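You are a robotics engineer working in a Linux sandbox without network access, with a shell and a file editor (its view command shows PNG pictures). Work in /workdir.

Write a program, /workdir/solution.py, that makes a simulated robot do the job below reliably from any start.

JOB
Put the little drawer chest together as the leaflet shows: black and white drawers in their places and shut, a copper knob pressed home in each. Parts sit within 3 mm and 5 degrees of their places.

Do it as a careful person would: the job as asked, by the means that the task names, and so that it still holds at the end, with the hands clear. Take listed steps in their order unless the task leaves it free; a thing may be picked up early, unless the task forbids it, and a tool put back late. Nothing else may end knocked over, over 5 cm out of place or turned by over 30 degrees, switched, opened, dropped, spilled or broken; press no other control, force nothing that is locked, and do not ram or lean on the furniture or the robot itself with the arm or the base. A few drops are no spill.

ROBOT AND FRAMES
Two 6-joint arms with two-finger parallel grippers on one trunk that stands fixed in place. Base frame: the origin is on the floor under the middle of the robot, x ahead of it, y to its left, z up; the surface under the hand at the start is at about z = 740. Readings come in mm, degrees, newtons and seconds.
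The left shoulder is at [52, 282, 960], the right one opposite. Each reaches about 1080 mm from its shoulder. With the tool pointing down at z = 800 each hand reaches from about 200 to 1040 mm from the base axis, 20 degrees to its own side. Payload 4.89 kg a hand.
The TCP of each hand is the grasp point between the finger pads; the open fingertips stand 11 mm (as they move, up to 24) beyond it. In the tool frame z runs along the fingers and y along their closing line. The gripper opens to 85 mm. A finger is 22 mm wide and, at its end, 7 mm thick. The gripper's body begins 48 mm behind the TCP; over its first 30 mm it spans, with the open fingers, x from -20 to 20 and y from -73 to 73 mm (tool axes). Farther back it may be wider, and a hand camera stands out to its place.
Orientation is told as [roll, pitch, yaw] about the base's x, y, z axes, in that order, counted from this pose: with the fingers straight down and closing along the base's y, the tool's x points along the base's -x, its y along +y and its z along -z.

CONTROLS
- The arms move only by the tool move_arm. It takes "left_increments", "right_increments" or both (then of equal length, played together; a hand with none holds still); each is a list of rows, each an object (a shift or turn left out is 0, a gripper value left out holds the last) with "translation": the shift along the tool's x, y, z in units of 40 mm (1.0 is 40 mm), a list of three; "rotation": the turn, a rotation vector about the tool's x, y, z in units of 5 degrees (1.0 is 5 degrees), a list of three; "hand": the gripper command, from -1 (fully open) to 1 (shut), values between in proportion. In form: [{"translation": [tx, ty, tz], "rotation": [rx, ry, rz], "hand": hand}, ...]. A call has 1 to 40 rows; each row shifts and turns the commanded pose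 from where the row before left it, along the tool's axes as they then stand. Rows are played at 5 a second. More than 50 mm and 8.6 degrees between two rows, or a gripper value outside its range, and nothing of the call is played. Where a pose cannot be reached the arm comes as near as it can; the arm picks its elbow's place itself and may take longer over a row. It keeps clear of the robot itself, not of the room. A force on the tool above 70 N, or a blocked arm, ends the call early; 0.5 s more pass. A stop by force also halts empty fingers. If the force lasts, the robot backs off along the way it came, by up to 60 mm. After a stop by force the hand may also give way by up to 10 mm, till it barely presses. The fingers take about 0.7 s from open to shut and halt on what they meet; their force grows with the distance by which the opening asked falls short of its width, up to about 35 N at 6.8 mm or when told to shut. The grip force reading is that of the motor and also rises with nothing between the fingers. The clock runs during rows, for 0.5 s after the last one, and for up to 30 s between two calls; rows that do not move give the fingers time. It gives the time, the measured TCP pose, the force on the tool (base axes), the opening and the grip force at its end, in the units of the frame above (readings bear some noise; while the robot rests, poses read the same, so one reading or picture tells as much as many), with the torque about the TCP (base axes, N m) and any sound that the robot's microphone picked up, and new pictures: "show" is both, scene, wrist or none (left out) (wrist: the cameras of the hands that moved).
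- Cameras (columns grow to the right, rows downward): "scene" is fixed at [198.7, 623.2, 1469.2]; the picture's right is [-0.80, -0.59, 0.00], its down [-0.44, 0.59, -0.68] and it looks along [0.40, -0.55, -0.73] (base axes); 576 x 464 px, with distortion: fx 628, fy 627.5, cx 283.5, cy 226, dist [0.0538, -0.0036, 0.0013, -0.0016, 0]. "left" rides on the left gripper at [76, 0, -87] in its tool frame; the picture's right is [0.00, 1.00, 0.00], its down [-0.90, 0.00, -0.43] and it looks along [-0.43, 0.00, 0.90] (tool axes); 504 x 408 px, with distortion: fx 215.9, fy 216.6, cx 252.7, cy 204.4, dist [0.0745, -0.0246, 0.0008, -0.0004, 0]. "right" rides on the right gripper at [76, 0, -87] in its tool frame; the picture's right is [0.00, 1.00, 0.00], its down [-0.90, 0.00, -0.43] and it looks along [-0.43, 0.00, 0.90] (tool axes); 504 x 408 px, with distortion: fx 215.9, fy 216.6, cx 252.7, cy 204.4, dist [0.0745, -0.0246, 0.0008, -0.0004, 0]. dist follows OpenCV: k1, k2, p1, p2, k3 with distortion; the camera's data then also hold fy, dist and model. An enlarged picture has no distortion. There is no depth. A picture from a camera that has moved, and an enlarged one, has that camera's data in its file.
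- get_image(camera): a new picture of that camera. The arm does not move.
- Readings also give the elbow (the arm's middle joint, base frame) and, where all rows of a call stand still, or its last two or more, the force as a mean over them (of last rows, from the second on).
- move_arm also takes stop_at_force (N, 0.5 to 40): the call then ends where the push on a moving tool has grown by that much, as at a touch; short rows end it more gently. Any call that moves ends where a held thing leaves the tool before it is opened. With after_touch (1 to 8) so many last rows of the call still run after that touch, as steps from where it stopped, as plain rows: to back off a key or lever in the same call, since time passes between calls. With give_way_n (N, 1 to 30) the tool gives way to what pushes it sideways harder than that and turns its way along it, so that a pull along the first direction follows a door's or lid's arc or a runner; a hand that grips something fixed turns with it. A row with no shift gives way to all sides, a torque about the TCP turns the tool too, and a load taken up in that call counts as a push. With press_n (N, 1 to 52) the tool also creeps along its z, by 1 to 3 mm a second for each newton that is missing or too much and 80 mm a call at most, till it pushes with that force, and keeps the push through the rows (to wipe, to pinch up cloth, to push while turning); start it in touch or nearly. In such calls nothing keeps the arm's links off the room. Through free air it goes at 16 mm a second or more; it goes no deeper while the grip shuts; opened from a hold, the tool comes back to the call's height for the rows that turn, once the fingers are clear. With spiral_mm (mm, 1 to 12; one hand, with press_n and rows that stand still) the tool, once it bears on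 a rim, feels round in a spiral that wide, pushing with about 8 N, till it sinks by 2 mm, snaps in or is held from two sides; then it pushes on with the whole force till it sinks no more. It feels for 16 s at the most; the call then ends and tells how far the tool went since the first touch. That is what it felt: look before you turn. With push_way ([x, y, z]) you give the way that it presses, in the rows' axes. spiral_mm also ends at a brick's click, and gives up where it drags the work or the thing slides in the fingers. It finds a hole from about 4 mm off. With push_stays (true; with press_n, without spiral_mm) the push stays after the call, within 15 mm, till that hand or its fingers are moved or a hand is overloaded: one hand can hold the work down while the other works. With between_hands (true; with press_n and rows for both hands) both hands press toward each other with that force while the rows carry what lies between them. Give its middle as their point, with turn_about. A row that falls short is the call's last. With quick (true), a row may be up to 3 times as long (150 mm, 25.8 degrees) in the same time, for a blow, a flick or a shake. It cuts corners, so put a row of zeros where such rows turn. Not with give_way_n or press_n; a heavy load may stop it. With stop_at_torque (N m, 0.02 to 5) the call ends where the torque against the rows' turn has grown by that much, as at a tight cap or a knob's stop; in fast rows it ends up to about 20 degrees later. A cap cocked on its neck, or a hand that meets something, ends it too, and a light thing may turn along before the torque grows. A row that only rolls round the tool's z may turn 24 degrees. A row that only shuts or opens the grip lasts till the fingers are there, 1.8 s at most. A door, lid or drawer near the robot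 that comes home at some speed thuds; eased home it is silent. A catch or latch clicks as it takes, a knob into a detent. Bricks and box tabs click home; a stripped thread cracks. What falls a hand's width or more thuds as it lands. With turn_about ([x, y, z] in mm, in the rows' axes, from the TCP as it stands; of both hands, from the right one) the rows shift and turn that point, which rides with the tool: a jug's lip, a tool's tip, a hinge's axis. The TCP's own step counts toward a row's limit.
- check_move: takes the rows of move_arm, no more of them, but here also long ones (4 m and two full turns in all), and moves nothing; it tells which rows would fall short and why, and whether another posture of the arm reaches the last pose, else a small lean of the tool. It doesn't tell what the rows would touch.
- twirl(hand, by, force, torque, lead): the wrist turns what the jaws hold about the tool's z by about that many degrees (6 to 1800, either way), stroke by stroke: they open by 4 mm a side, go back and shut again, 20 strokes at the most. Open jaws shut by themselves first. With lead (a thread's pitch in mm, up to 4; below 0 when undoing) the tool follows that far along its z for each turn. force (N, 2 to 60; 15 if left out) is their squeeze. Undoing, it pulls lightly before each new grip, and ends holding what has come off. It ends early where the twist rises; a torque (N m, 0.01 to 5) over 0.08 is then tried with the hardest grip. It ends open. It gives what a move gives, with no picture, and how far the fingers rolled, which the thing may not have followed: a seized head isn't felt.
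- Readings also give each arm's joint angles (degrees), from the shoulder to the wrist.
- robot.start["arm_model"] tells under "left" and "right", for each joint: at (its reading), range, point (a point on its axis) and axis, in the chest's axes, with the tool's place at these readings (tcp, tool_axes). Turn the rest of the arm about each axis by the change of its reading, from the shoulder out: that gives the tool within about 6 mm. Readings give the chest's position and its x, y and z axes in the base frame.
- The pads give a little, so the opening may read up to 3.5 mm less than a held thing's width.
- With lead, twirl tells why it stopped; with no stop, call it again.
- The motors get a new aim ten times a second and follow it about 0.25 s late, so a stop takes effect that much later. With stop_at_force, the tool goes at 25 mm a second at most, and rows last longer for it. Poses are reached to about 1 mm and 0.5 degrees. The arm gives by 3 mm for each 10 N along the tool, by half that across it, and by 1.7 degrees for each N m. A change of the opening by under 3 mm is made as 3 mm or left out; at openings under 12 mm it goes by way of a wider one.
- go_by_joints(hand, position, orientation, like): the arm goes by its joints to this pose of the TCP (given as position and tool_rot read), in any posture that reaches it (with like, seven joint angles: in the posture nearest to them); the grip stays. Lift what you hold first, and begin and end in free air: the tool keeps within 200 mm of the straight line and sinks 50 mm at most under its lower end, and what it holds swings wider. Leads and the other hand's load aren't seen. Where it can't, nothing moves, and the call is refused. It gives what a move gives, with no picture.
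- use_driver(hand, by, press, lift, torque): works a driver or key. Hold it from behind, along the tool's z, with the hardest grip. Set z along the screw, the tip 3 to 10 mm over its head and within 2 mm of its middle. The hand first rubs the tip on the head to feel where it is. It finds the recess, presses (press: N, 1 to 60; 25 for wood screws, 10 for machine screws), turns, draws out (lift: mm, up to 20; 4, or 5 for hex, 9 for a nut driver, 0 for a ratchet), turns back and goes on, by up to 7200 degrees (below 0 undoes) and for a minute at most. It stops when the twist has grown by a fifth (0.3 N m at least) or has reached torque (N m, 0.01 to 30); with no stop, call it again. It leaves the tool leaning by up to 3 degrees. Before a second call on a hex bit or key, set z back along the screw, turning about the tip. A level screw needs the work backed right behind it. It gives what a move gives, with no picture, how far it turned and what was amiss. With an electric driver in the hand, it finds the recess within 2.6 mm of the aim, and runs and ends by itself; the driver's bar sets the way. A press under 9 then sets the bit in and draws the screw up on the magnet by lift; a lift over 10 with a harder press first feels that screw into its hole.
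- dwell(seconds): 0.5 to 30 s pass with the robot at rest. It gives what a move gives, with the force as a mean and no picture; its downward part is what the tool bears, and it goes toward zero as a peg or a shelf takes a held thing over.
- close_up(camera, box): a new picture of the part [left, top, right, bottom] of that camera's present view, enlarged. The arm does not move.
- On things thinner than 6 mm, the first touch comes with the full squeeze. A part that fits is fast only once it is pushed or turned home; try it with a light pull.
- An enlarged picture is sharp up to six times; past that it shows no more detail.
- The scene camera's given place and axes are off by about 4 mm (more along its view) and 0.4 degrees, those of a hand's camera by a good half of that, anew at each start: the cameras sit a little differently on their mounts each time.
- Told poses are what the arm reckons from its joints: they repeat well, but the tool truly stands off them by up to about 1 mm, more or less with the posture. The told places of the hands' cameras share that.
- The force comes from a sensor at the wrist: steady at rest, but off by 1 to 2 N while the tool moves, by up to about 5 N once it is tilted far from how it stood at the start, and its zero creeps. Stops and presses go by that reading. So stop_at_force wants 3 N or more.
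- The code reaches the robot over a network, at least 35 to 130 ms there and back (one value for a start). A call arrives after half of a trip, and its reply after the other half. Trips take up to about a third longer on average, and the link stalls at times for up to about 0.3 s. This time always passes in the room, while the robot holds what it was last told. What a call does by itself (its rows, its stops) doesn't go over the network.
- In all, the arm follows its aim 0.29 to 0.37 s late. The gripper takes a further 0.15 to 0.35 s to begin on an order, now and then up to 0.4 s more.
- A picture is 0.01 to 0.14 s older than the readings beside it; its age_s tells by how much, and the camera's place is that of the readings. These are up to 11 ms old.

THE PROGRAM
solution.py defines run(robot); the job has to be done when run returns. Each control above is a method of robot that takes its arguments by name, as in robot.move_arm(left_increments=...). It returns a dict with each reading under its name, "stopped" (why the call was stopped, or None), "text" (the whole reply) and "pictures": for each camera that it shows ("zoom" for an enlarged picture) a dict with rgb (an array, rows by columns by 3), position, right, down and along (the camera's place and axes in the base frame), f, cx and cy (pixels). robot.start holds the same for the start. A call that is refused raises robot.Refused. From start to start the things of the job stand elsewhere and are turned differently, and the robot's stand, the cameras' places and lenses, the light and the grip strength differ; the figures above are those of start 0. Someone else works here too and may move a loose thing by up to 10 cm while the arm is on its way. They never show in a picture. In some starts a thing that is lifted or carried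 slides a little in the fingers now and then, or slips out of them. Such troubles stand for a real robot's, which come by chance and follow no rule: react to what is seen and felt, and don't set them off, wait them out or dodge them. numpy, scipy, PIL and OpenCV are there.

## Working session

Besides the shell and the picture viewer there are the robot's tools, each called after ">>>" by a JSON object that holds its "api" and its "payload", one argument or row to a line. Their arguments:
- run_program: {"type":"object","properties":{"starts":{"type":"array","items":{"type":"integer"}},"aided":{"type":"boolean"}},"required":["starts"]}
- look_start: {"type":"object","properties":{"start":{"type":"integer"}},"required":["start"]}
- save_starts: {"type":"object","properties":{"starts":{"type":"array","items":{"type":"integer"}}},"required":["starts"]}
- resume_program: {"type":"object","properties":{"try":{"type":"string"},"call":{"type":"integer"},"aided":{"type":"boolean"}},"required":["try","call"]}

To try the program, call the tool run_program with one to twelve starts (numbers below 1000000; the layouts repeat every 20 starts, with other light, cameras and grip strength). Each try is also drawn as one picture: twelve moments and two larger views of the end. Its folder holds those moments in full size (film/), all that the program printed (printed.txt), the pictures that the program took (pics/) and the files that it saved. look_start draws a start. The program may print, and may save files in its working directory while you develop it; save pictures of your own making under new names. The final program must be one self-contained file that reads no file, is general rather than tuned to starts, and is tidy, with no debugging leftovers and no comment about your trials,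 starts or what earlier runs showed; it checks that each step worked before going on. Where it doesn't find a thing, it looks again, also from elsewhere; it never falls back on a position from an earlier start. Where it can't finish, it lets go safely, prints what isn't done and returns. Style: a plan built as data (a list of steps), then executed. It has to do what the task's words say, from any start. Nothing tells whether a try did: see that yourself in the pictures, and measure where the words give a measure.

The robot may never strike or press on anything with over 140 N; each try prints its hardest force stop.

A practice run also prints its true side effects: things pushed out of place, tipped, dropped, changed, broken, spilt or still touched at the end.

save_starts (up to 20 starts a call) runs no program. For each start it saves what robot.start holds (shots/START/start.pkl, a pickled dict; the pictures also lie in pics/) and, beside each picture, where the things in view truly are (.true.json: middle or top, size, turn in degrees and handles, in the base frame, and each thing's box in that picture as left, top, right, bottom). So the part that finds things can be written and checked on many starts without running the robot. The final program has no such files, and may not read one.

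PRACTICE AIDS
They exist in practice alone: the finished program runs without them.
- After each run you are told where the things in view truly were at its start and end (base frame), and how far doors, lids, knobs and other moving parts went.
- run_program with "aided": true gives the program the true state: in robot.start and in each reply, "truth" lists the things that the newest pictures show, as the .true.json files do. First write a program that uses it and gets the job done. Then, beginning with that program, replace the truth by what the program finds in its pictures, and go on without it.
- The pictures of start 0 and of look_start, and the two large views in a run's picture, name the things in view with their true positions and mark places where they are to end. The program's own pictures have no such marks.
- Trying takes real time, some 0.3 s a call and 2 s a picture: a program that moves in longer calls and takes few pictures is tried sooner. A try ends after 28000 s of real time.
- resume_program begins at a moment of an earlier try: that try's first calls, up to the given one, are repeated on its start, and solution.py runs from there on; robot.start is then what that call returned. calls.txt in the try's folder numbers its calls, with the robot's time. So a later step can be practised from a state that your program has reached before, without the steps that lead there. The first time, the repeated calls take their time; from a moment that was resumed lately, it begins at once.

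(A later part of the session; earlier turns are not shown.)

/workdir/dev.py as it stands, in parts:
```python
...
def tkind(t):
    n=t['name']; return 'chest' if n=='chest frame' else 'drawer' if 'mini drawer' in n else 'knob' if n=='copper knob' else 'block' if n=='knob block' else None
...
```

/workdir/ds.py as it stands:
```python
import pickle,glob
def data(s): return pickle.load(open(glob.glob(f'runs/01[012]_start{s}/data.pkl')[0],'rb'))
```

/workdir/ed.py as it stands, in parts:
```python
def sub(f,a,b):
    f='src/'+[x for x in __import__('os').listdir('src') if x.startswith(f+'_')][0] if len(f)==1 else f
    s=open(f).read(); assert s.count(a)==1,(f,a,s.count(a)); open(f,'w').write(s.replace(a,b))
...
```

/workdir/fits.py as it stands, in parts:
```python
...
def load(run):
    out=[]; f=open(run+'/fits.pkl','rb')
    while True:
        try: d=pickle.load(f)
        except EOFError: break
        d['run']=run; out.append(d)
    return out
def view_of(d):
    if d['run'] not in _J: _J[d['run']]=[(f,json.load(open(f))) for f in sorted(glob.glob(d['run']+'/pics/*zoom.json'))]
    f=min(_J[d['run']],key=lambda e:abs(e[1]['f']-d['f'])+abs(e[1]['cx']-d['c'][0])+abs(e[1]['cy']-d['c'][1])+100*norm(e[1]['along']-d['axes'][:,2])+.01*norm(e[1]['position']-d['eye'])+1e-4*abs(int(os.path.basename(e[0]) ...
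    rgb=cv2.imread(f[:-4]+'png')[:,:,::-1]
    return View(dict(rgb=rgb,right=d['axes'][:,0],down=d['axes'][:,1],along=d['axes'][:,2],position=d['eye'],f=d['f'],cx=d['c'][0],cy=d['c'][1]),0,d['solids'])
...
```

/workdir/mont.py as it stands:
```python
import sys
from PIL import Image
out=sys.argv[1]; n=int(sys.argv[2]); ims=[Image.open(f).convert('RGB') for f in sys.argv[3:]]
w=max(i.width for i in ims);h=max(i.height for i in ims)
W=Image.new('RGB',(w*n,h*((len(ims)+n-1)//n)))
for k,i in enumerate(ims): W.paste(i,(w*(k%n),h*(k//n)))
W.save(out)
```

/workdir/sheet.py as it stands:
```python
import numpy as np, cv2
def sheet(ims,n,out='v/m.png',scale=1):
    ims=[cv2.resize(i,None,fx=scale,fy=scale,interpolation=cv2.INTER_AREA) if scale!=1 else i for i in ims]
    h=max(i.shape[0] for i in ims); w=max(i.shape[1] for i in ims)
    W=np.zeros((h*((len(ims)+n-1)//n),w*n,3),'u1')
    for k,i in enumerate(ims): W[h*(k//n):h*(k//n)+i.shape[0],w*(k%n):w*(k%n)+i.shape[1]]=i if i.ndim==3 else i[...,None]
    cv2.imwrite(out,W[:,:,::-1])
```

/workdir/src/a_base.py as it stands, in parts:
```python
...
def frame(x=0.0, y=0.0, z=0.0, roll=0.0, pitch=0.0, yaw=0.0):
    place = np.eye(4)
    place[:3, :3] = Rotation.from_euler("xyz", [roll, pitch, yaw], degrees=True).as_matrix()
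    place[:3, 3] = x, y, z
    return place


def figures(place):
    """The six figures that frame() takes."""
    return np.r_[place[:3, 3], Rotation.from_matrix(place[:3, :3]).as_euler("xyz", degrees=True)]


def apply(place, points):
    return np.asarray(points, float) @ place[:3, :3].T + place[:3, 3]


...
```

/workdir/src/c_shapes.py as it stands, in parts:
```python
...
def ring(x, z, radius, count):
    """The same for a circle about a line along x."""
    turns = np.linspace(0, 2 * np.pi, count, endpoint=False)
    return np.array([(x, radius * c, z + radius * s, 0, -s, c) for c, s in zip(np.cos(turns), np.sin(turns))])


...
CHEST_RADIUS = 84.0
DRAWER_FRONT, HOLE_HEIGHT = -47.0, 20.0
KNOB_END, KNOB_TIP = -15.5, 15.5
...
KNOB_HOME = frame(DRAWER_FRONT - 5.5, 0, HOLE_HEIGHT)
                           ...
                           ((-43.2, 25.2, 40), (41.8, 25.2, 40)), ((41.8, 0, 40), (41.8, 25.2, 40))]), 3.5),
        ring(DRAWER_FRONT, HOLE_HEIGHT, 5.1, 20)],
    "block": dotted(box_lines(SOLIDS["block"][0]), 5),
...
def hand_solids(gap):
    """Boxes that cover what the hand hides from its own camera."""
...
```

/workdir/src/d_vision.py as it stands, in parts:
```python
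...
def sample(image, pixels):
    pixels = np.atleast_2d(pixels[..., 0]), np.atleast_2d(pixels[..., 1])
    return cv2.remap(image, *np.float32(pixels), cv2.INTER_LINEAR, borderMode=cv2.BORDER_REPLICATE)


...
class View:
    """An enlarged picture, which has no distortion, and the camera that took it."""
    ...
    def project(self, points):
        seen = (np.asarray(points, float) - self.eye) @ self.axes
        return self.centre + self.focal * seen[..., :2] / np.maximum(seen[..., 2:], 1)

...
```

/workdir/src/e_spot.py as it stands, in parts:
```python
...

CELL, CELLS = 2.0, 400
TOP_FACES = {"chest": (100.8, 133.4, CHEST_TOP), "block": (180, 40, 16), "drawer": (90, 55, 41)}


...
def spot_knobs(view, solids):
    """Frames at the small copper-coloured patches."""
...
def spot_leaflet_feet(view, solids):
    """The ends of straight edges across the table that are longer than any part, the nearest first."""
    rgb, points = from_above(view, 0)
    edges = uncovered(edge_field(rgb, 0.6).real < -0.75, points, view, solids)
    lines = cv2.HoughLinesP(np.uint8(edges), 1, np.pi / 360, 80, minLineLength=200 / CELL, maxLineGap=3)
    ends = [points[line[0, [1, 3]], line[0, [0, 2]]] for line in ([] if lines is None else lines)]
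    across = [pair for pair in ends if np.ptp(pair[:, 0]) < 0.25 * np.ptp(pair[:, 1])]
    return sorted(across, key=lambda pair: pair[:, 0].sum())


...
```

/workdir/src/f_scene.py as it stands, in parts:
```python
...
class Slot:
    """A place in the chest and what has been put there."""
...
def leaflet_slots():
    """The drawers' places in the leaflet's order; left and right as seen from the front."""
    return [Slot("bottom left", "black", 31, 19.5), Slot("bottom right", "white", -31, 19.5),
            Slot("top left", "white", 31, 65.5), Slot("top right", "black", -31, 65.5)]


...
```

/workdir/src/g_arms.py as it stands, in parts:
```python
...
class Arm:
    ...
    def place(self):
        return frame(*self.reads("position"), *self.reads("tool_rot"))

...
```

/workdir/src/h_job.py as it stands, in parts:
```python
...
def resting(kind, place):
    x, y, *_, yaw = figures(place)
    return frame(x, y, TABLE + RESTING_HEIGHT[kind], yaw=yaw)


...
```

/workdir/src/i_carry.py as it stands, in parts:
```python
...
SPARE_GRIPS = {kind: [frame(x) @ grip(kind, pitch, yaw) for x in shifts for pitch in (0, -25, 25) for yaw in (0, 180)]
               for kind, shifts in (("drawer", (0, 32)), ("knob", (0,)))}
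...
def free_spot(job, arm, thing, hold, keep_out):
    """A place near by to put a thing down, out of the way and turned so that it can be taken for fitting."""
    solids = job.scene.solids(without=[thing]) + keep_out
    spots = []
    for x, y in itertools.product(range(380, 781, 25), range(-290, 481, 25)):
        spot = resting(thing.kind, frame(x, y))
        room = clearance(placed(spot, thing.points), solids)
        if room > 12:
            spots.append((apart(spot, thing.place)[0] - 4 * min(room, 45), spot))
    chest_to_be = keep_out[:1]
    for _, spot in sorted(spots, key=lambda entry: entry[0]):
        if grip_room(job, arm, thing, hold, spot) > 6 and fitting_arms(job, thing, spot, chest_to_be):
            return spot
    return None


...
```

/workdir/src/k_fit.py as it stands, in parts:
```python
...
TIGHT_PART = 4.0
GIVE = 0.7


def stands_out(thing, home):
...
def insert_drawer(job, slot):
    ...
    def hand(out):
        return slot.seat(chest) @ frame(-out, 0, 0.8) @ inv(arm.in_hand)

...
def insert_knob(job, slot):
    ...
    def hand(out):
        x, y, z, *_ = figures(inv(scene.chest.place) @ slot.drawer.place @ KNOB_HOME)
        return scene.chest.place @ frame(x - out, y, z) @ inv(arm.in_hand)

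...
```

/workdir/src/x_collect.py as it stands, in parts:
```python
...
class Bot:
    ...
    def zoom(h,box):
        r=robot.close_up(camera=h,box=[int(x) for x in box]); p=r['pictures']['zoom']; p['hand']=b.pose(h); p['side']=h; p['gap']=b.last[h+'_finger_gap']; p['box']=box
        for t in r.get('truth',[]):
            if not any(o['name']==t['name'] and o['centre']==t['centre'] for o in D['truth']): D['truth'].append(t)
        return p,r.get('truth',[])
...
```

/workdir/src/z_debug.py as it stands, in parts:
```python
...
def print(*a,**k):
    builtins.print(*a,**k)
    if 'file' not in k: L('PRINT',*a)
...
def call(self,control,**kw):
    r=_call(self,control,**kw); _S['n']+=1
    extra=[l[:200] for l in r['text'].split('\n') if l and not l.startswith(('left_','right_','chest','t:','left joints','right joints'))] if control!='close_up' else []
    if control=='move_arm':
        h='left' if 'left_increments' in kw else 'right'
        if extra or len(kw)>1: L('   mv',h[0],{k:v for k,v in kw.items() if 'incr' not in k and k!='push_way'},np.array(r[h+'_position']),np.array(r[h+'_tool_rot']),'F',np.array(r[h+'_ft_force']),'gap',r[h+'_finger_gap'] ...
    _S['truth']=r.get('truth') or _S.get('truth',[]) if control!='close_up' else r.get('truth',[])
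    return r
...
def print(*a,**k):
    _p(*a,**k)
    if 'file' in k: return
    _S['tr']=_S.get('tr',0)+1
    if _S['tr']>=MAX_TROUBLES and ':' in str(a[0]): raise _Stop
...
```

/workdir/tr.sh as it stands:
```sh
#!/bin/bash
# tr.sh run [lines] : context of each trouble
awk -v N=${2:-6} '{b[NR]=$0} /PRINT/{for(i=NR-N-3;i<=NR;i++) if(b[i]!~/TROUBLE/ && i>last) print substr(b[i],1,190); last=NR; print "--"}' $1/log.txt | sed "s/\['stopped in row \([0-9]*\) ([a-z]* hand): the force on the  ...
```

```bash
cd /workdir && cat fits.py | head -30; cat > t8.py <<'EOF'
from fits import *
# front view: rectify the chest's front plane
ims=[]
for a in sys.argv[1:]:
    run,n=a.split(':'); run=glob.glob('runs/'+run+'*')[0]
    for d in [d for d in load(run) if d['n']==int(n)]:
        v=view_of(d); C=d['place']
        ys=np.arange(66,-66,-1/7); zs=np.arange(118,12,-1/7)
        Y,Z=np.meshgrid(ys,zs); P=apply(C,np.dstack([np.full_like(Y,-51.5),Y,Z]))
        im=np.uint8(np.clip((sample(v.rgb,v.project(P))/255)**.6*255,0,255)).copy()
        for z in (19.5,39.5,41.5,63.5,65.5,85.5,87.5,109.5): cv2.line(im,(0,int((118-z)*7)),(im.shape[1],int((118-z)*7)),(255,0,255),1); cv2.putText(im,str(z),(0,int((118-z)*7)),0,.4,(255,0,0),1)
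        for y in (31,-31): cv2.line(im,(int((66-y)*7),0),(int((66-y)*7),999),(255,0,255),1)
        cv2.imwrite('v/m.png',im[:,:,::-1])
EOF
python t8.py 026_start8:337
```

```text
from dev import *
import pickle,os,json
_J={}
def load(run):
    out=[]; f=open(run+'/fits.pkl','rb')
    while True:
        try: d=pickle.load(f)
        except EOFError: break
        d['run']=run; out.append(d)
    return out
def view_of(d):
    if d['run'] not in _J: _J[d['run']]=[(f,json.load(open(f))) for f in sorted(glob.glob(d['run']+'/pics/*zoom.json'))]
    f=min(_J[d['run']],key=lambda e:abs(e[1]['f']-d['f'])+abs(e[1]['cx']-d['c'][0])+abs(e[1]['cy']-d['c'][1])+100*norm(e[1]['along']-d['axes'][:,2])+.01*norm(e[1]['position']-d['eye'])+1e-4*abs(int(os.path.basename(e[0]).split('_')[0])-d['n']))[0]
    rgb=cv2.imread(f[:-4]+'png')[:,:,::-1]
    return View(dict(rgb=rgb,right=d['axes'][:,0],down=d['axes'][:,1],along=d['axes'][:,2],position=d['eye'],f=d['f'],cx=d['c'][0],cy=d['c'][1]),0,d['solids'])
def refit(d,v=None):
    v=v or view_of(d); t=Thing(d['kind'],d['place'])
    return max((v.fit(t.edges,g,d['span'],d['solids']) for g in d['guesses']),key=lambda f:f[1])
```

View /workdir/v/m.png

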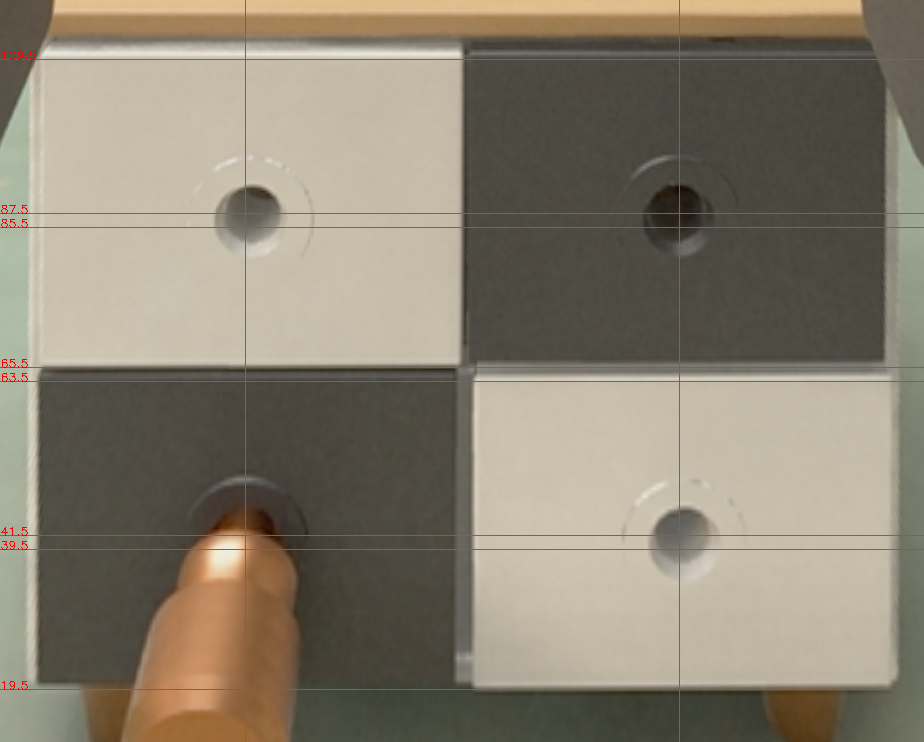

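```bash
cd /workdir && cat ed.py && python - <<'EOF'
from ed import *
sub('c','DRAWER_FRONT, HOLE_HEIGHT = -47.0, 20.0','DRAWER_FRONT, HOLE_HEIGHT = -47.0, 21.0')
sub('c','ring(DRAWER_FRONT, HOLE_HEIGHT, 5.1, 20)','ring(DRAWER_FRONT - 0.7, HOLE_HEIGHT, 5.1, 20)')
sub('f','31, 19.5), Slot("bottom right", "white", -31, 19.5)','31, 20), Slot("bottom right", "white", -31, 20)')
sub('f','31, 65.5), Slot("top right", "black", -31, 65.5)','31, 66), Slot("top right", "black", -31, 66)')
sub('k','frame(-out, 0, 0.8) @ inv','frame(-out, 0, 0.4) @ inv')
sub('k','''        x, y, z, *_ = figures(inv(scene.chest.place) @ slot.drawer.place @ KNOB_HOME)
        return scene.chest.place @ frame(x - out, y, z) @ inv(arm.in_hand)''','''        x, y, *_ = figures(inv(scene.chest.place) @ slot.drawer.place @ KNOB_HOME)
        return scene.chest.place @ frame(x - out, y, slot.z + HOLE_HEIGHT + AIM_HIGH) @ inv(arm.in_hand)''')
sub('k','GIVE = 0.7\n','GIVE = 0.7\nAIM_HIGH = 0.4\n')
sub('z',"'F',np.array(r[h+'_ft_force']),","'F',np.array(r[h+'_ft_force']),'T',np.round(np.array(r[h+'_wrist_torque'])*100),")
EOF
grep -n "scene\|fit knob\|PRINT" runs/026_start7/log.txt | cut -c1-330 | head -24
```

```text
def sub(f,a,b):
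    f='src/'+[x for x in __import__('os').listdir('src') if x.startswith(f+'_')][0] if len(f)==1 else f
    s=open(f).read(); assert s.count(a)==1,(f,a,s.count(a)); open(f,'w').write(s.replace(a,b))
def cut(f,a,b,new):
    f='src/'+[x for x in __import__('os').listdir('src') if x.startswith(f+'_')][0]
    s=open(f).read(); i=s.index(a); j=s.index(b,i) if b else len(s); open(f,'w').write(s[:i]+new+s[j:])
2:[9]   fit knob  0.17 [ 784.2   13.2  750.1   -0.     0.  -113.5] d  err [-55.8 103.2   0.1]
6:[15]   fit knob  0.81 [662.5 113.1 749.8  -0.   -0.   -1.2] d  err [ 0.5 -1.9 -0.2]
10:[21]   fit knob  0.74 [ 604.4 -174.2  750.    -0.    -0.   149. ] d  err [ 0.4 -2.2 -0. ]
11:[22]   fit knob  0.72 [839.9 -91.6 749.9  -0.    0.   74.7] d  err [-0.1 -1.6 -0.1]
12:[32]   fit knob  0.17 [ 801.7 -415.3  750.1   -0.     0.  -105.8] d  err [ 197.7 -243.3    0.1]
13:[33]   fit knob  0.29 [ 809.6 -368.6  749.9   -0.    -0.   -72.6] d  err [ -30.4 -278.6   -0.1]
14:[34]   fit knob  0.19 [ 805.4 -352.7  750.1    0.    -0.    99. ] d  err [ -34.6 -262.7    0.1]
15:[35]   fit knob  0.27 [ 849.8 -462.6  750.    -0.    -0.   -97. ] d  err [   9.8 -372.6   -0. ]
16:[36]   fit knob  0.29 [ 858.7 -415.5  749.8   -0.    -0.   -69.5] d  err [  18.7 -325.5   -0.2]
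17:[37]   fit knob  0.36 [ 858.1 -369.   750.     0.     0.   -77.6] d  err [  18.1 -279.    -0. ]
18:[40]   fit knob  0.21 [783.6 -19.1 750.2  -0.    0.  105. ] d  err [-56.4  70.9   0.2]
19:[41]   fit knob  0.30 [ 779.4 -494.   749.9    0.    -0.   101.8] d  err [ 175.4 -322.    -0.1]
20:[49]   fit knob  0.17 [ 817.3 -344.1  750.     0.    -0.  -173.5] d  err [ -22.7 -254.1    0. ]
21:[50]   fit knob  0.22 [925.3  59.9 749.9  -0.   -0.   15.1] d  err [ 85.3 149.9  -0.1]
22:[56]   fit knob  0.32 [ 862.8 -411.7  749.9    0.    -0.   -62.5] d  err [  22.8 -321.7   -0.1]
23:[57]   fit knob  0.24 [ 863.8 -364.7  749.9   -0.     0.   -65.2] d  err [  23.8 -274.7   -0.1]
24:[60]   fit knob  0.29 [ 855.  -460.5  749.9   -0.    -0.   -70.9] d  err [  15.  -370.5   -0.1]
25:[61]   fit knob  0.33 [ 855.6 -413.1  749.9   -0.     0.   -69.3] d  err [  15.6 -323.1   -0.1]
26:[62]   fit knob  0.31 [ 855.5 -365.9  749.9    0.     0.   -70.2] d  err [  15.5 -275.9   -0.1]
27:[63]   fit knob  0.25 [ 860.2 -341.8  750.     0.    -0.   -96.2] d  err [  20.2 -251.8   -0. ]
28:[66]   fit knob  0.34 [ 813.9 -363.7  749.9    0.    -0.   -24.3] d  err [ -26.1 -273.7   -0.1]
29:[67]   fit knob  0.28 [926.9  59.  750.   -0.    0.   10.4] d  err [ 86.9 149.   -0. ]
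31:[69] PRINT find the parts: not found: knob
34:[73]   fit knob  0.13 [773.6  23.8 750.    0.   -0.  -97.9] d  err [-66.4 113.8  -0. ]
```

```bash
cd /workdir && head -12 runs/026_start7/log.txt | cut -c1-150; ls runs/026_start7/pics/*zoom.png | head -30 | tr '\n' ' '; python - <<'EOF'
import glob,json
fs=[f for f in sorted(glob.glob('/workdir/runs/026_start7/pics/*zoom.json')) if json.load(open(f))['f']<340][:16]
print([(f.split('/')[-1][:3],[round(x) for x in json.load(open(f))['position']]) for f in fs])
import os
os.system('python mont.py v/m.png 3 '+' '.join(f[:-4]+'png' for i,f in enumerate(fs) if i in(0,3,4,7,10,11)))
EOF
```

```text
[6] survey t 11.1
[9]   fit knob  0.17 [ 784.2   13.2  750.1   -0.     0.  -113.5] d  err [-55.8 103.2   0.1]
[12]   fit chest  0.92 [ 776.4  163.1  740.6    0.    -0.  -132. ] d  err [ 0.4 -0.9  0.6]
[13]   fit drawer  0.81 [586.8 471.1 740.5  -0.   -0.   41. ] d  err [-0.2 -0.9  0.5]
[14]   fit drawer  0.72 [777.  318.2 740.8  -0.    0.   30. ] d  err [ 0.  -0.8  0.8]
[15]   fit knob  0.81 [662.5 113.1 749.8  -0.   -0.   -1.2] d  err [ 0.5 -1.9 -0.2]
[18]   fit block  0.94 [790.  -51.5 740.1  -0.    0.   90.1] d  err [-0.  -1.5  0.1]
[19]   fit drawer  0.84 [659.8   5.9 740.9  -0.    0.    2.5] d  err [-0.2 -1.1  0.9]
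[20]   fit drawer  0.88 [699.3 -90.3 741.   -0.    0.    1.5] d  err [ 0.3 -1.3  1. ]
[21]   fit knob  0.74 [ 604.4 -174.2  750.    -0.    -0.   149. ] d  err [ 0.4 -2.2 -0. ]
[22]   fit knob  0.72 [839.9 -91.6 749.9  -0.    0.   74.7] d  err [-0.1 -1.6 -0.1]
[32]   fit knob  0.17 [ 801.7 -415.3  750.1   -0.     0.  -105.8] d  err [ 197.7 -243.3    0.1]
runs/026_start7/pics/005_zoom.png runs/026_start7/pics/007_zoom.png runs/026_start7/pics/010_zoom.png runs/026_start7/pics/011_zoom.png runs/026_start7/pics/014_zoom.png runs/026_start7/pics/015_zoom.png runs/026_start7/pics/016_zoom.png runs/026_start7/pics/017_zoom.png runs/026_start7/pics/018_zoom.png runs/026_start7/pics/021_zoom.png runs/026_start7/pics/022_zoom.png runs/026_start7/pics/023_zoom.png runs/026_start7/pics/024_zoom.png runs/026_start7/pics/025_zoom.png runs/026_start7/pics/026_zoom.png runs/026_start7/pics/029_zoom.png runs/026_start7/pics/033_zoom.png runs/026_start7/pics/036_zoom.png runs/026_start7/pics/038_zoom.png runs/026_start7/pics/039_zoom.png runs/026_start7/pics/041_zoom.png runs/026_start7/pics/042_zoom.png runs/026_start7/pics/043_zoom.png runs/026_start7/pics/044_zoom.png runs/026_start7/pics/046_zoom.png runs/026_start7/pics/049_zoom.png runs/026_start7/pics/050_zoom.png runs/026_start7/pics/051_zoom.png runs/026_start7/pics/055_zoom.png runs/026_start7/pics/058_zoom.png [('010', [425, 370, 1207]), ('014', [625, 371, 1207]), ('021', [624, 121, 1207]), ('029', [425, 121, 1207]), ('033', [425, -370, 1206]), ('036', [625, -370, 1206]), ('038', [625, -121, 1207]), ('049', [425, -120, 1206]), ('055', [524, 250, 1207]), ('058', [705, 201, 1207]), ('060', [525, 21, 1207]), ('066', [324, 150, 1207]), ('070', [525, -250, 1206]), ('076', [705, -201, 1206]), ('083', [525, -20, 1206]), ('088', [326,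 -150, 1206])]
```

View /workdir/v/m.png

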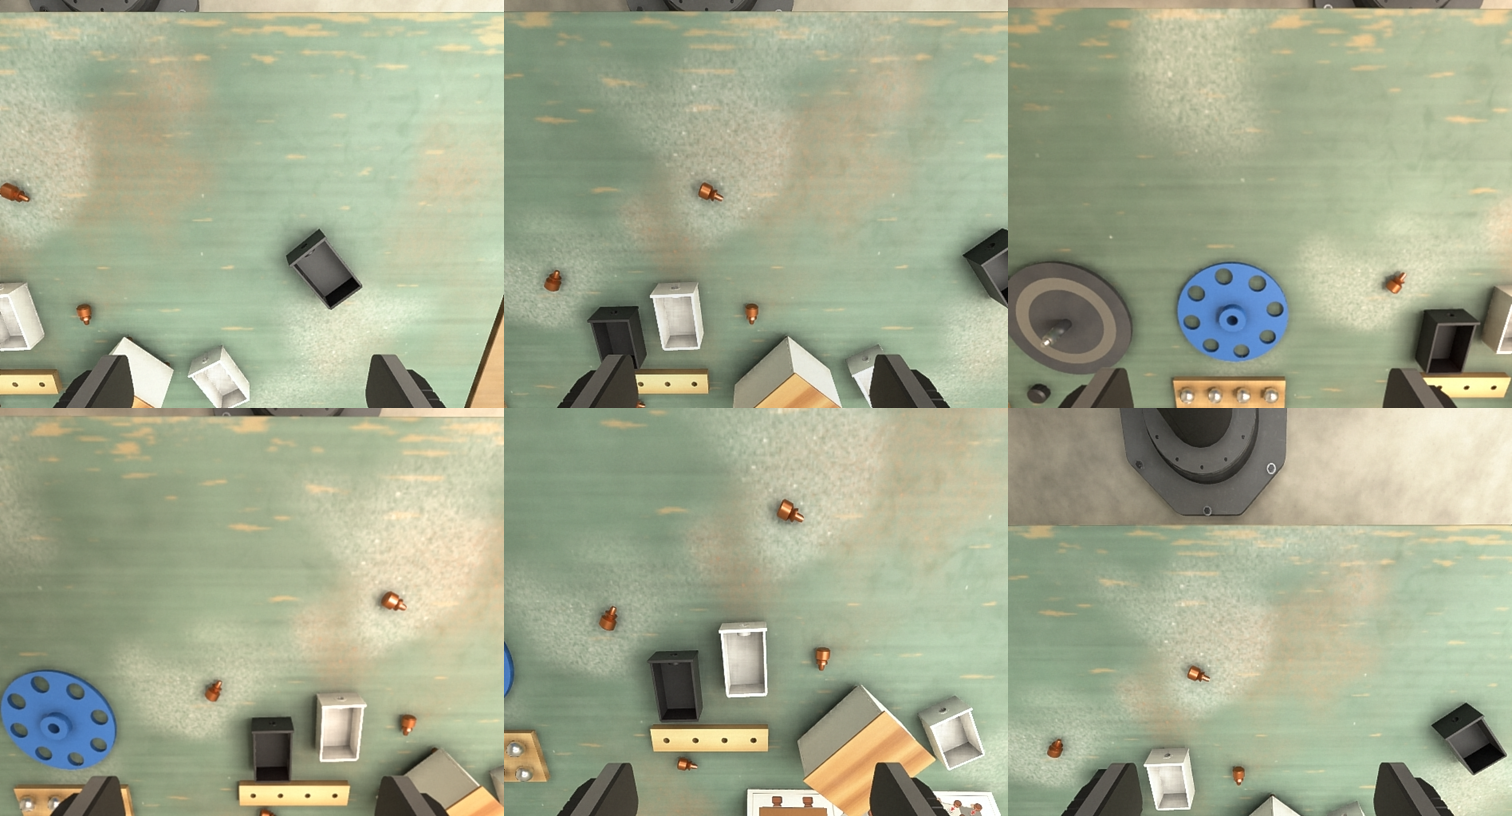

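```bash
cd /workdir && cat > t9.py <<'EOF'
from dev import *
import json
def vw(f):
    j=json.load(open(f+'.json')); j={k:np.array(v) if isinstance(v,list) else v for k,v in j.items()}; j['rgb']=cv2.imread(f+'.png')[:,:,::-1]
    return View(j,0,[])
ims=[]
for n in ('010','021','029','033','049','060','066','088'):
    v=vw(f'runs/026_start7/pics/{n}_zoom')
    print(n,[figures(k)[:2].round().tolist() for k in spot_knobs(v,[])],[f[:,:2].round().tolist() for f in spot_leaflet_feet(v,[])][:4])
EOF
python t9.py; grep -n "scene" runs/026_start{5,6,8,9,10}/log.txt | sed -E 's/.*\)\] //' | cut -c1-200
```

```text
010 [[483.0, 58.0], [658.0, 112.0], [746.0, 748.0], [769.0, 4.0]] [[[294.0, 99.0], [294.0, 639.0]], [[296.0, 99.0], [296.0, 359.0]]]
021 [[606.0, -174.0], [660.0, 112.0], [837.0, -97.0]] [[[898.0, 201.0], [898.0, 413.0]], [[900.0, 201.0], [902.0, 425.0]]]
029 [[482.0, 58.0], [606.0, -177.0], [657.0, 112.0]] [[[297.0, -70.0], [295.0, 156.0]]]
033 [[611.0, -174.0], [775.0, -18.0]] []
049 [[483.0, 60.0], [610.0, -178.0], [662.0, 116.0], [774.0, -41.0], [805.0, 239.0], [818.0, -339.0]] [[[292.0, -289.0], [292.0, 147.0]], [[294.0, -185.0], [294.0, 147.0]]]
060 [[483.0, 58.0], [607.0, -177.0], [658.0, 112.0], [815.0, -337.0], [830.0, 275.0], [837.0, -97.0]] []
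066 [[482.0, 57.0], [607.0, -177.0], [656.0, 113.0]] [[[294.0, 1.0], [294.0, 207.0]], [[296.0, 19.0], [296.0, 283.0]]]
088 [[484.0, 59.0], [612.0, -178.0], [659.0, 117.0]] [[[295.0, -453.0], [295.0, -21.0]]]
[[[780.0, -80.0], [798.0, 342.0]], [[846.0, -754.0], [842.0, -450.0]]]
[[[780.0, -80.0], [796.0, 343.0]], [[846.0, -759.0], [842.0, -450.0]]]
[[[780.0, -80.0], [796.0, 343.0]], [[846.0, -759.0], [842.0, -450.0]]]
[[[778.0, -83.0], [796.0, 343.0]], [[846.0, -759.0], [842.0, -450.0]]]
[[[797.0, -197.0], [801.0, 228.0]], [[1010.0, 185.0], [1002.0, 547.0]], [[995.0, -547.0], [995.0, -193.0]]]
[[[798.0, -198.0], [800.0, 229.0]], [[1010.0, 185.0], [1005.0, 551.0]], [[995.0, -550.0], [995.0, -193.0]], [[997.0, 187.0], [999.0, 551.0]]]
[[[843.0, -123.0], [845.0, 301.0]], [[844.0, -751.0], [844.0, -551.0]], [[1042.0, -543.0], [1042.0, -299.0]]]
[[[843.0, -123.0], [845.0, 301.0]], [[845.0, -753.0], [841.0, -549.0]], [[1041.0, -543.0], [1043.0, -179.0]]]
[[[786.0, -175.0], [800.0, 248.0]]]
[[[786.0, -175.0], [800.0, 248.0]], [[994.0, 246.0], [994.0, 452.0]]]
[[[786.0, -175.0], [800.0, 248.0]], [[994.0, 246.0], [994.0, 452.0]]]
[[[786.0, -175.0], [800.0, 248.0]], [[993.0, 245.0], [995.0, 465.0]]]
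[[[794.0, -183.0], [798.0, 237.0]], [[993.0, 198.0], [995.0, 500.0]], [[993.0, -551.0], [993.0, -199.0]]]
[[[794.0, -184.0], [801.0, 242.0]], [[993.0, 198.0], [995.0, 500.0]], [[993.0, -551.0], [995.0, -196.0]]]
```

```bash
cd /workdir && cat ds.py | head; python - <<'EOF'
from dev import *
for s in range(100,120):
    D=data(s)
    T={ (t['name'],tuple(t['centre'])):t for t in (D['truth'] if isinstance(D['truth'],list) else sum(D['truth'].values(),[]))}.values()
    lf=[t['centre'][:2] for t in T if t['name']=='drawer chest leaflet']
    mine=np.array([t['centre'] for t in T if tkind(t)])
    oth=[t for t in T if not tkind(t) and 'leaflet' not in t['name']]
    near=sorted(oth,key=lambda t:abs(t['centre'][1]-50))[:2]
    print(s,lf[:1],'mine x',mine[:,0].min(),mine[:,0].max(),'y',mine[:,1].min(),mine[:,1].max(),[(t['name'][:12],[int(c) for c in t['centre']],[int(c) for c in t.get('size',[])]) for t in near])
EOF
```

```text
import pickle,glob
def data(s): return pickle.load(open(glob.glob(f'runs/01[012]_start{s}/data.pkl')[0],'rb'))
100 [[877.0, 91.0]] mine x 468.0 691.0 y -186.0 332.0 [('steel ball', [702, -451, 762], [25, 25, 25]), ('steel ball', [748, -451, 762], [25, 25, 25])]
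101 [[894.0, 31.0]] mine x 438.0 748.0 y -321.0 297.0 [('steel ball', [702, -501, 762], [25, 25, 25]), ('steel ball', [748, -501, 762], [25, 25, 25])]
102 [[941.0, 180.0]] mine x 496.0 809.0 y -84.0 480.0 [('steel ball', [752, -351, 762], [25, 25, 25]), ('steel ball', [798, -351, 762], [25, 25, 25])]
103 [[941.0, 42.0]] mine x 449.0 802.0 y -414.0 336.0 [('steel ball', [752, -501, 762], [25, 25, 25]), ('steel ball', [798, -501, 762], [25, 25, 25])]
104 [[935.0, -3.0]] mine x 500.0 746.0 y -304.0 290.0 [('steel ball', [752, -501, 762], [25, 25, 25]), ('steel ball', [798, -501, 762], [25, 25, 25])]
105 [[883.0, 129.0]] mine x 535.0 836.0 y -203.0 473.0 [('steel ball', [752, -351, 762], [25, 25, 25]), ('steel ball', [798, -351, 762], [25, 25, 25])]
106 [[893.0, 16.0]] mine x 451.0 756.0 y -379.0 291.0 [('steel ball', [702, -551, 762], [25, 25, 25]), ('steel ball', [748, -551, 762], [25, 25, 25])]
107 [[993.0, 215.0]] mine x 485.0 840.0 y -172.0 472.0 [('steel ball', [802, -351, 762], [25, 25, 25]), ('steel ball', [848, -351, 762], [25, 25, 25])]
108 [[939.0, 90.0]] mine x 530.0 784.0 y -264.0 373.0 [('steel ball', [752, -451, 762], [25, 25, 25]), ('steel ball', [798, -451, 762], [25, 25, 25])]
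109 [[889.0, 33.0]] mine x 462.0 751.0 y -200.0 312.0 [('steel ball', [702, -501, 762], [25, 25, 25]), ('steel ball', [748, -501, 762], [25, 25, 25])]
110 [[891.0, 27.0]] mine x 342.0 754.0 y -221.0 327.0 [('steel ball', [702, -501, 762], [25, 25, 25]), ('steel ball', [748, -501, 762], [25, 25, 25])]
111 [[889.0, 90.0]] mine x 432.0 787.0 y -251.0 371.0 [('steel ball', [702, -451, 762], [25, 25, 25]), ('steel ball', [748, -451, 762], [25, 25, 25])]
112 [[864.0, 11.0]] mine x 419.0 728.0 y -277.0 358.0 [('steel ball', [702, -451, 762], [25, 25, 25]), ('steel ball', [748, -451, 762], [25, 25, 25])]
113 [[893.0, 93.0]] mine x 489.0 754.0 y -273.0 388.0 [('steel ball', [702, -451, 762], [25, 25, 25]), ('steel ball', [748, -451, 762], [25, 25, 25])]
114 [[939.0, 140.0]] mine x 469.0 831.0 y -225.0 429.0 [('steel ball', [752, -401, 762], [25, 25, 25]), ('steel ball', [798, -401, 762], [25, 25, 25])]
115 [[946.0, 227.0]] mine x 530.0 778.0 y -100.0 500.0 [('steel ball', [752, -351, 762], [25, 25, 25]), ('steel ball', [798, -351, 762], [25, 25, 25])]
116 [[880.0, 64.0]] mine x 410.0 690.0 y -211.0 376.0 [('steel ball', [702, -451, 762], [25, 25, 25]), ('steel ball', [748, -451, 762], [25, 25, 25])]
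117 [[931.0, 173.0]] mine x 440.0 740.0 y -121.0 486.0 [('steel ball', [752, -351, 762], [25, 25, 25]), ('steel ball', [798, -351, 762], [25, 25, 25])]
118 [[946.0, 184.0]] mine x 489.0 740.0 y -179.0 320.0 [('steel ball', [752, -401, 762], [25, 25, 25]), ('steel ball', [798, -401, 762], [25, 25, 25])]
119 [[889.0, 90.0]] mine x 453.0 746.0 y -203.0 348.0 [('steel ball', [702, -451, 762], [25, 25, 25]), ('steel ball', [748, -451, 762], [25, 25, 25])]
```

```bash
cd /workdir && python - <<'EOF'
from ed import *
sub('e','''    across = [pair for pair in ends if np.ptp(pair[:, 0]) < 0.25 * np.ptp(pair[:, 1])]''','''    across = [pair for pair in ends if np.ptp(pair[:, 0]) < 0.25 * np.ptp(pair[:, 1]) and pair[0, 0] > FAR_HALF]''')
sub('e','''"""The ends of straight edges across the table that are longer than any part, the nearest first."""''','''"""The ends of straight edges across the table's far half that are longer than any part, the nearest first."""''')
sub('e','CELL, CELLS = 2.0, 400\n','CELL, CELLS = 2.0, 400\nFAR_HALF = 600.0\n')
sub('i','''    for x, y in itertools.product(range(380, 781, 25), range(-290, 481, 25)):
        spot = resting(thing.kind, frame(x, y))''','''    middle = np.mean([other.place[1, 3] for other in job.scene.things])
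    for x, y in itertools.product(range(380, 781, 25), middle + np.arange(-250, 301, 25)):
        spot = resting(thing.kind, frame(x, y))''')
EOF
./tr.sh runs/026_start5 9 | cut -c1-190 | head -60; ./tr.sh runs/026_start6 7 | cut -c1-190| head -40
```

```text
[45] mv l {'press_n': 13} [609. 144.1 866.6] [ 0. 0. 83.7] F [-2.4 0.9 12.1] gap 85.6 []
[46] mv l {'press_n': 13} [600.8 149.4 866.6] [-0.3 -0.3 0.8] F [-0.5 0.7 12.4] gap 85.6 []
[49] fit chest 0.84 [600.4 149.1 740.2 -0. -0. 0.6] d [-1.1 0.4 0.2 -0. -0.2] err [ 0.4 -0.9 0.2]
[49] find_front t 94.5
[51] fit chest 0.80 [ 601.3 148.7 740.7 0. 0. -179.5] d [-0.9 0.5 0.7 0. -0.1] err [ 1.3 -1.3 0.7]
[52] fit chest 0.84 [600.6 148.7 740.8 -0. -0. 0.6] d [-0.7 0.1 0.8 -0. 0.1] err [ 0.6 -1.3 0.8]
[52] insert_drawer bottom left t 97.5
[57] fit chest 0.84 [599.7 149.7 740.2 0. 0. 0.2] d [-0.9 1. 0.2 0. -0.4] err [-0.3 -0.3 0.2]
[57] pick_up right drawer[ 650. -115.] [-21.4 0. 32.1 0. -25. 0. ] t 114.2
[61] fit drawer 0.02 [ 649.6 -113.5 740. -0. 0. -27.5] d [-1.4 1.2 0. 0. -2.7] err [ 36.6 -44.5 0. ]
[61] PRINT put in the bottom left drawer: the drawer is not where it was expected
--
[168] relocate t 302.3
[168] pick_up right drawer[619. 17.] [ 27.4 -0. 32.1 0. -25. 180. ] t 302.3
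[173] fit drawer 0.81 [619.9 19.4 741.1 0. -0. -8.2] d [ 0.2 2.9 1.1 -0. -0.2] err [1.9 1.4 1.1]
[175] mv r {'stop_at_force': 7} [648.1 15.3 773.3] [ 0. -25.1 172. ] F [-0.9 0.5 0.3] gap 74.4 []
[176] fit drawer 0.77 [619. 19.8 740.6 -0. -0. -8.1] d [-0.9 0.2 0.6 -0. 0.1] err [1. 1.8 0.6]
[178] mv r {'stop_at_force': 7} [646.2 15.9 773.2] [ 0. -25.1 172. ] F [-0.2 1.8 0.1] gap 74.4 []
[179] fit drawer 0.77 [619.2 20. 740.6 -0. -0. -8.1] d [ 0.2 0.2 0.6 -0. -0.1] err [1.2 2. 0.6]
[181] mv r {'stop_at_force': 7} [646.6 16. 772.2] [ -0.2 -25.1 172.1] F [-0.2 0.8 0.5] gap 74.4 []
[182] fit drawer 0.75 [618.9 19.7 740.5 -0. -0. -8.1] d [-0.3 -0.3 0.5 -0. 0. ] err [0.9 1.7 0.5]
[182] PRINT put in the top left drawer: the fingers do not come level with the drawer
--
[213] relocate t 403.1
[213] pick_up right drawer[619. 16.] [ 27.4 -0. 32.1 0. -25. 180. ] t 403.1
[218] fit drawer 0.82 [619.5 19.4 740.7 -0. -0. -8.2] d [-0.3 3. 0.7 -0. -0.2] err [1.5 1.4 0.7]
[220] mv r {'stop_at_force': 7} [646.5 14.5 772.9] [ -0.1 -24.8 172. ] F [0.1 0.8 0.5] gap 74.4 []
[221] fit drawer 0.75 [619. 19.9 740.3 -0. -0. -8. ] d [-0.5 0.4 0.3 -0. 0.2] err [1. 1.9 0.3]
[223] mv r {'stop_at_force': 7} [646.4 15.7 771.8] [ -0.1 -24.8 172. ] F [-0.8 0.9 0.6] gap 74.4 []
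[224] fit drawer 0.76 [619. 19.8 740.6 -0. -0. -8. ] d [ 0. -0.1 0.6 -0. -0. ] err [1. 1.8 0.6]
[226] mv r {'stop_at_force': 7} [646. 15.7 772.1] [ -0.1 -24.8 172. ] F [-0.3 1. 0.3] gap 74.4 []
[227] fit drawer 0.72 [619.2 19.8 740.6 -0. -0. -8.1] d [ 0.1 0. 0.6 -0. -0. ] err [1.2 1.8 0.6]
[227] PRINT put in the top left drawer: the fingers do not come level with the drawer
--
[894] fit chest 0.93 [641. 130.7 740.1 -0. -0. -0.4] d [ 0.9 -0.2 0.1 -0. 0.6] err [-0. -0.3 0.1]
[895] mv l {'stop_at_force': 7} [716.8 161.1 795.8] [-0.1 15.3 -0.7] F [-1.2 0.8 1.4] gap 40.3 []
[904] mv r {'stop_at_force': 5} [543.5 162.6 794.6] [ -0.1 -27.7 -1.3] F [0.4 0. 0.4] gap 0.0 STOP 6
[905] mv r {'press_n': 28} [553.2 164. 793.2] [ -0.3 -26.5 -0.9] F [-25.6 0.3 0.9] gap 0.0 []
[906] mv r {'press_n': 36} [557.3 164.3 792.4] [ -0.4 -26. -0.7] F [-34.5 -0.2 1.1] gap 0.0 []
[907] mv r {'press_n': 44} [561.1 164.6 791.6] [ -0.4 -25.4 -0.6] F [-43.5 0.3 1. ] gap 0.0 []
[908] mv r {'press_n': 52} [564.4 165.3 790.2] [ -0.5 -25.1 -0.5] F [-50. 0.3 0.8] gap 0.0 []
[917] fit chest 0.75 [642.1 130.2 740. 0. -0. -0.5] d [-0. -0.6 -0. -0. 0.5] err [-0.9 0.2 -0. ]
[918] fit knob 0.55 [578. 160.9 779.7 -0. -1.5 0.1] d err [-1. -0.1 0.7]
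[918] state [(3.4, 4.0, 0), (-0.6, None, 0), (1.8, None, 0), (0.1, None, 0)]
[918] empty_hands t 1667.2
[918] lift_hands t 1667.2
[921] PRINT Not done: shut the bottom left drawer; press the bottom left knob home; put in the bottom right knob; press the bottom right knob home; put in the top left knob; press the top le
--
[765] fit knob 0.79 [493.3 57.3 779.9 0. 0.6 0.5] d err [ 1.3 0.3 -1.1]
[765] state [(1.3, -0.0, 1), (-1.2, -0.0, 1), (1.0, None, 0), (1.1, None, 0)]
[765] insert_knob top left t 1476.5
[765] relocate t 1476.5
[765] pick_up right knob[ 741. -244.] [-17.9 0. 18.8 0. -25. 0. ] t 1476.5
[769] fit knob 0.86 [ 737.9 -243.8 749.5 -0. -0. 99.4] d [ 0.4 3.2 -0.5 -0. -0.1] err [-0.1 -0.8 -0.5]
[771] mv r {'stop_at_force': 7} [ 740.8 -261.7 773.3] [ 0.1 -24.9 99.5] F [1.2 0.4 1.5] gap 40.5 STOP 14
[771] PRINT put in the top left knob: the fingers met something above the knob
--
[941] fit chest 0.86 [561.2 89.4 740.2 -0. -0. -0.7] d [ 2.7 -0.7 0.2 -0. -0.9] err [ 0.2 -0.6 0.2]
[942] fit knob 0.85 [504.5 121.1 779.9 -0. -0.3 -0.2] d err [ 1.5 0.1 -1.1]
[942] state [(0.1, -0.0, 1), (-0.1, -0.0, 1), (-0.5, -0.0, 1), (-0.2, -0.0, 1)]
[942] inspect t 1832.0
[945] fit chest 0.84 [561.4 89.5 740.3 -0. -0. -0.7] d [ 0.2 0.1 0.3 -0. -0.1] err [ 0.4 -0.5 0.3]
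[946] fit knob 0.82 [504.2 121.1 780.3 -0. -0.4 -0.5] d err [ 1.2 0.1 -0.7]
[947] fit knob 0.76 [504.4 58.5 779.8 -0. 0.5 -1. ] d [ 8.4 -0.7 0. 0.5 -0.2] err [ 1.4 -0.5 -1.2]
[948] fit knob 0.80 [505. 120.7 826.2 0. 0.2 -0.1] d [ 8.2 -0.6 0.5 0.2 0.6] err [ 1. -0.3 -0.8]
[949] fit knob 0.80 [504.1 59.5 826.6 0. 0.1 -0.6] d [8. 0.2 0.8 0.1 0.1] err [ 1.1 -0.5 -0.4]
[949] state [(0.6, -0.0, 1), (-0.4, -0.0, 1), (-0.2, 0.0, 1), (-0.0, -0.0, 1)]
[950] PRINT The chest is put together.
--
```

```bash
cd /workdir && python - <<'EOF'
from fits import *
import json
L=load('runs/026_start5')
j=json.load(open('runs/026_start5/pics/000_right.json')); print(j)
for d in L:
    if d['n'] in (173,176,179,182,221,224,227):
        print(d['n'],figures(d['place']),d['eye'],figures(d['solids'][-1][0]) if 0 else '', figures(d['solids'][8][0]@inv(hand_solids(74.4)[8][0])))
        H=d['solids'][8][0]@inv(hand_solids(74.4)[8][0]); print('    ',figures(inv(d['place'])@H@inv(SPARE_GRIPS['drawer'][9])), figures(SPARE_GRIPS['drawer'][9]))
EOF
sed -n '/^\[227\]/,/^\[300\]/p' runs/026_start5/log.txt | grep -v "fit \|scene" | cut -c1-150 | head; python mont.py v/m.png 3 runs/026_start6/f0769_knob.jpg $(ls runs/026_start6/film/* | tail -1) runs/026_start5/f0179_drawer.jpg
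```

```text
{'position': [469.6, -131.7, 1167.8], 'right': [0.0015, 1.0, 0.0005], 'down': [0.9022, -0.0015, 0.4314], 'along': [0.4314, -0.0001, -0.9022], 'f': 215.9, 'cx': 252.7, 'cy': 204.4, 'fy': 216.6, 'dist': [0.0745, -0.0246, 0.0008, -0.0004, 0], 'model': 'radial', 'age_s': 0.042}
173 [619.89  19.45 741.07   0.    -0.    -8.15] [754.18  -3.01 879.03]  [647.54  13.05 832.86  -0.09 -24.97 172.01]
     [ 0.85 -2.42 59.66  0.09 -0.03  0.12] [ 27.45  -0.    32.11   0.   -25.   180.  ]
176 [618.98  19.81 740.57  -0.    -0.    -8.05] [756.28   0.39 819.63]  [649.65  16.46 773.42  -0.09 -24.94 172.  ]
     [ 3.42  1.01  0.71  0.08 -0.06  0.01] [ 27.45  -0.    32.11   0.   -25.   180.  ]
179 [619.16  19.98 740.64  -0.    -0.    -8.1 ] [754.68   0.89 819.33]  [648.04  16.99 773.16  -0.1  -24.97 171.99]
     [ 1.58  1.13  0.39  0.09 -0.03  0.06] [ 27.45  -0.    32.11   0.   -25.   180.  ]
182 [618.87  19.68 740.52  -0.    -0.    -8.08] [754.88   0.9  818.23]  [648.23  16.87 772.05  -0.24 -24.96 172.17]
     [ 2.05  1.39 -0.6   0.21 -0.04  0.15] [ 27.45  -0.    32.11   0.   -25.   180.  ]
221 [619.03  19.86 740.33  -0.    -0.    -8.02] [754.88  -0.21 819.35]  [648.43  15.84 772.7   -0.18 -24.71 172.07]
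     [ 2.4   0.19  0.12  0.16 -0.29  0.01] [ 27.45  -0.    32.11   0.   -25.   180.  ]
224 [619.03  19.77 740.64  -0.    -0.    -8.03] [754.68   0.69 818.65]  [648.25  16.75 771.98  -0.18 -24.7  172.06]
     [ 2.08  1.17 -0.9   0.16 -0.29  0.01] [ 27.45  -0.    32.11   0.   -25.   180.  ]
227 [619.16  19.8  740.63  -0.    -0.    -8.07] [754.48   0.59 818.75]  [648.04  16.64 772.11  -0.17 -24.72 172.06]
     [ 1.75  0.99 -0.77  0.15 -0.28  0.06] [ 27.45  -0.    32.11   0.   -25.   180.  ]
[227] TROUBLE in pick_up the fingers do not come level with the drawer
[227] TROUBLE in relocate the fingers do not come level with the drawer
[227] TROUBLE in insert_drawer the fingers do not come level with the drawer
[227] PRINT put in the top left drawer: the fingers do not come level with the drawer
[227] lift_hands t 431.6
[230] survey t 444.2
[255] find_front t 490.6
[258] insert_drawer top left t 501.9
[258] relocate   t 501.9
[258] pick_up right drawer[619.  16.] [27.4  0.  32.1  0.  25.   0. ] t 501.9
```

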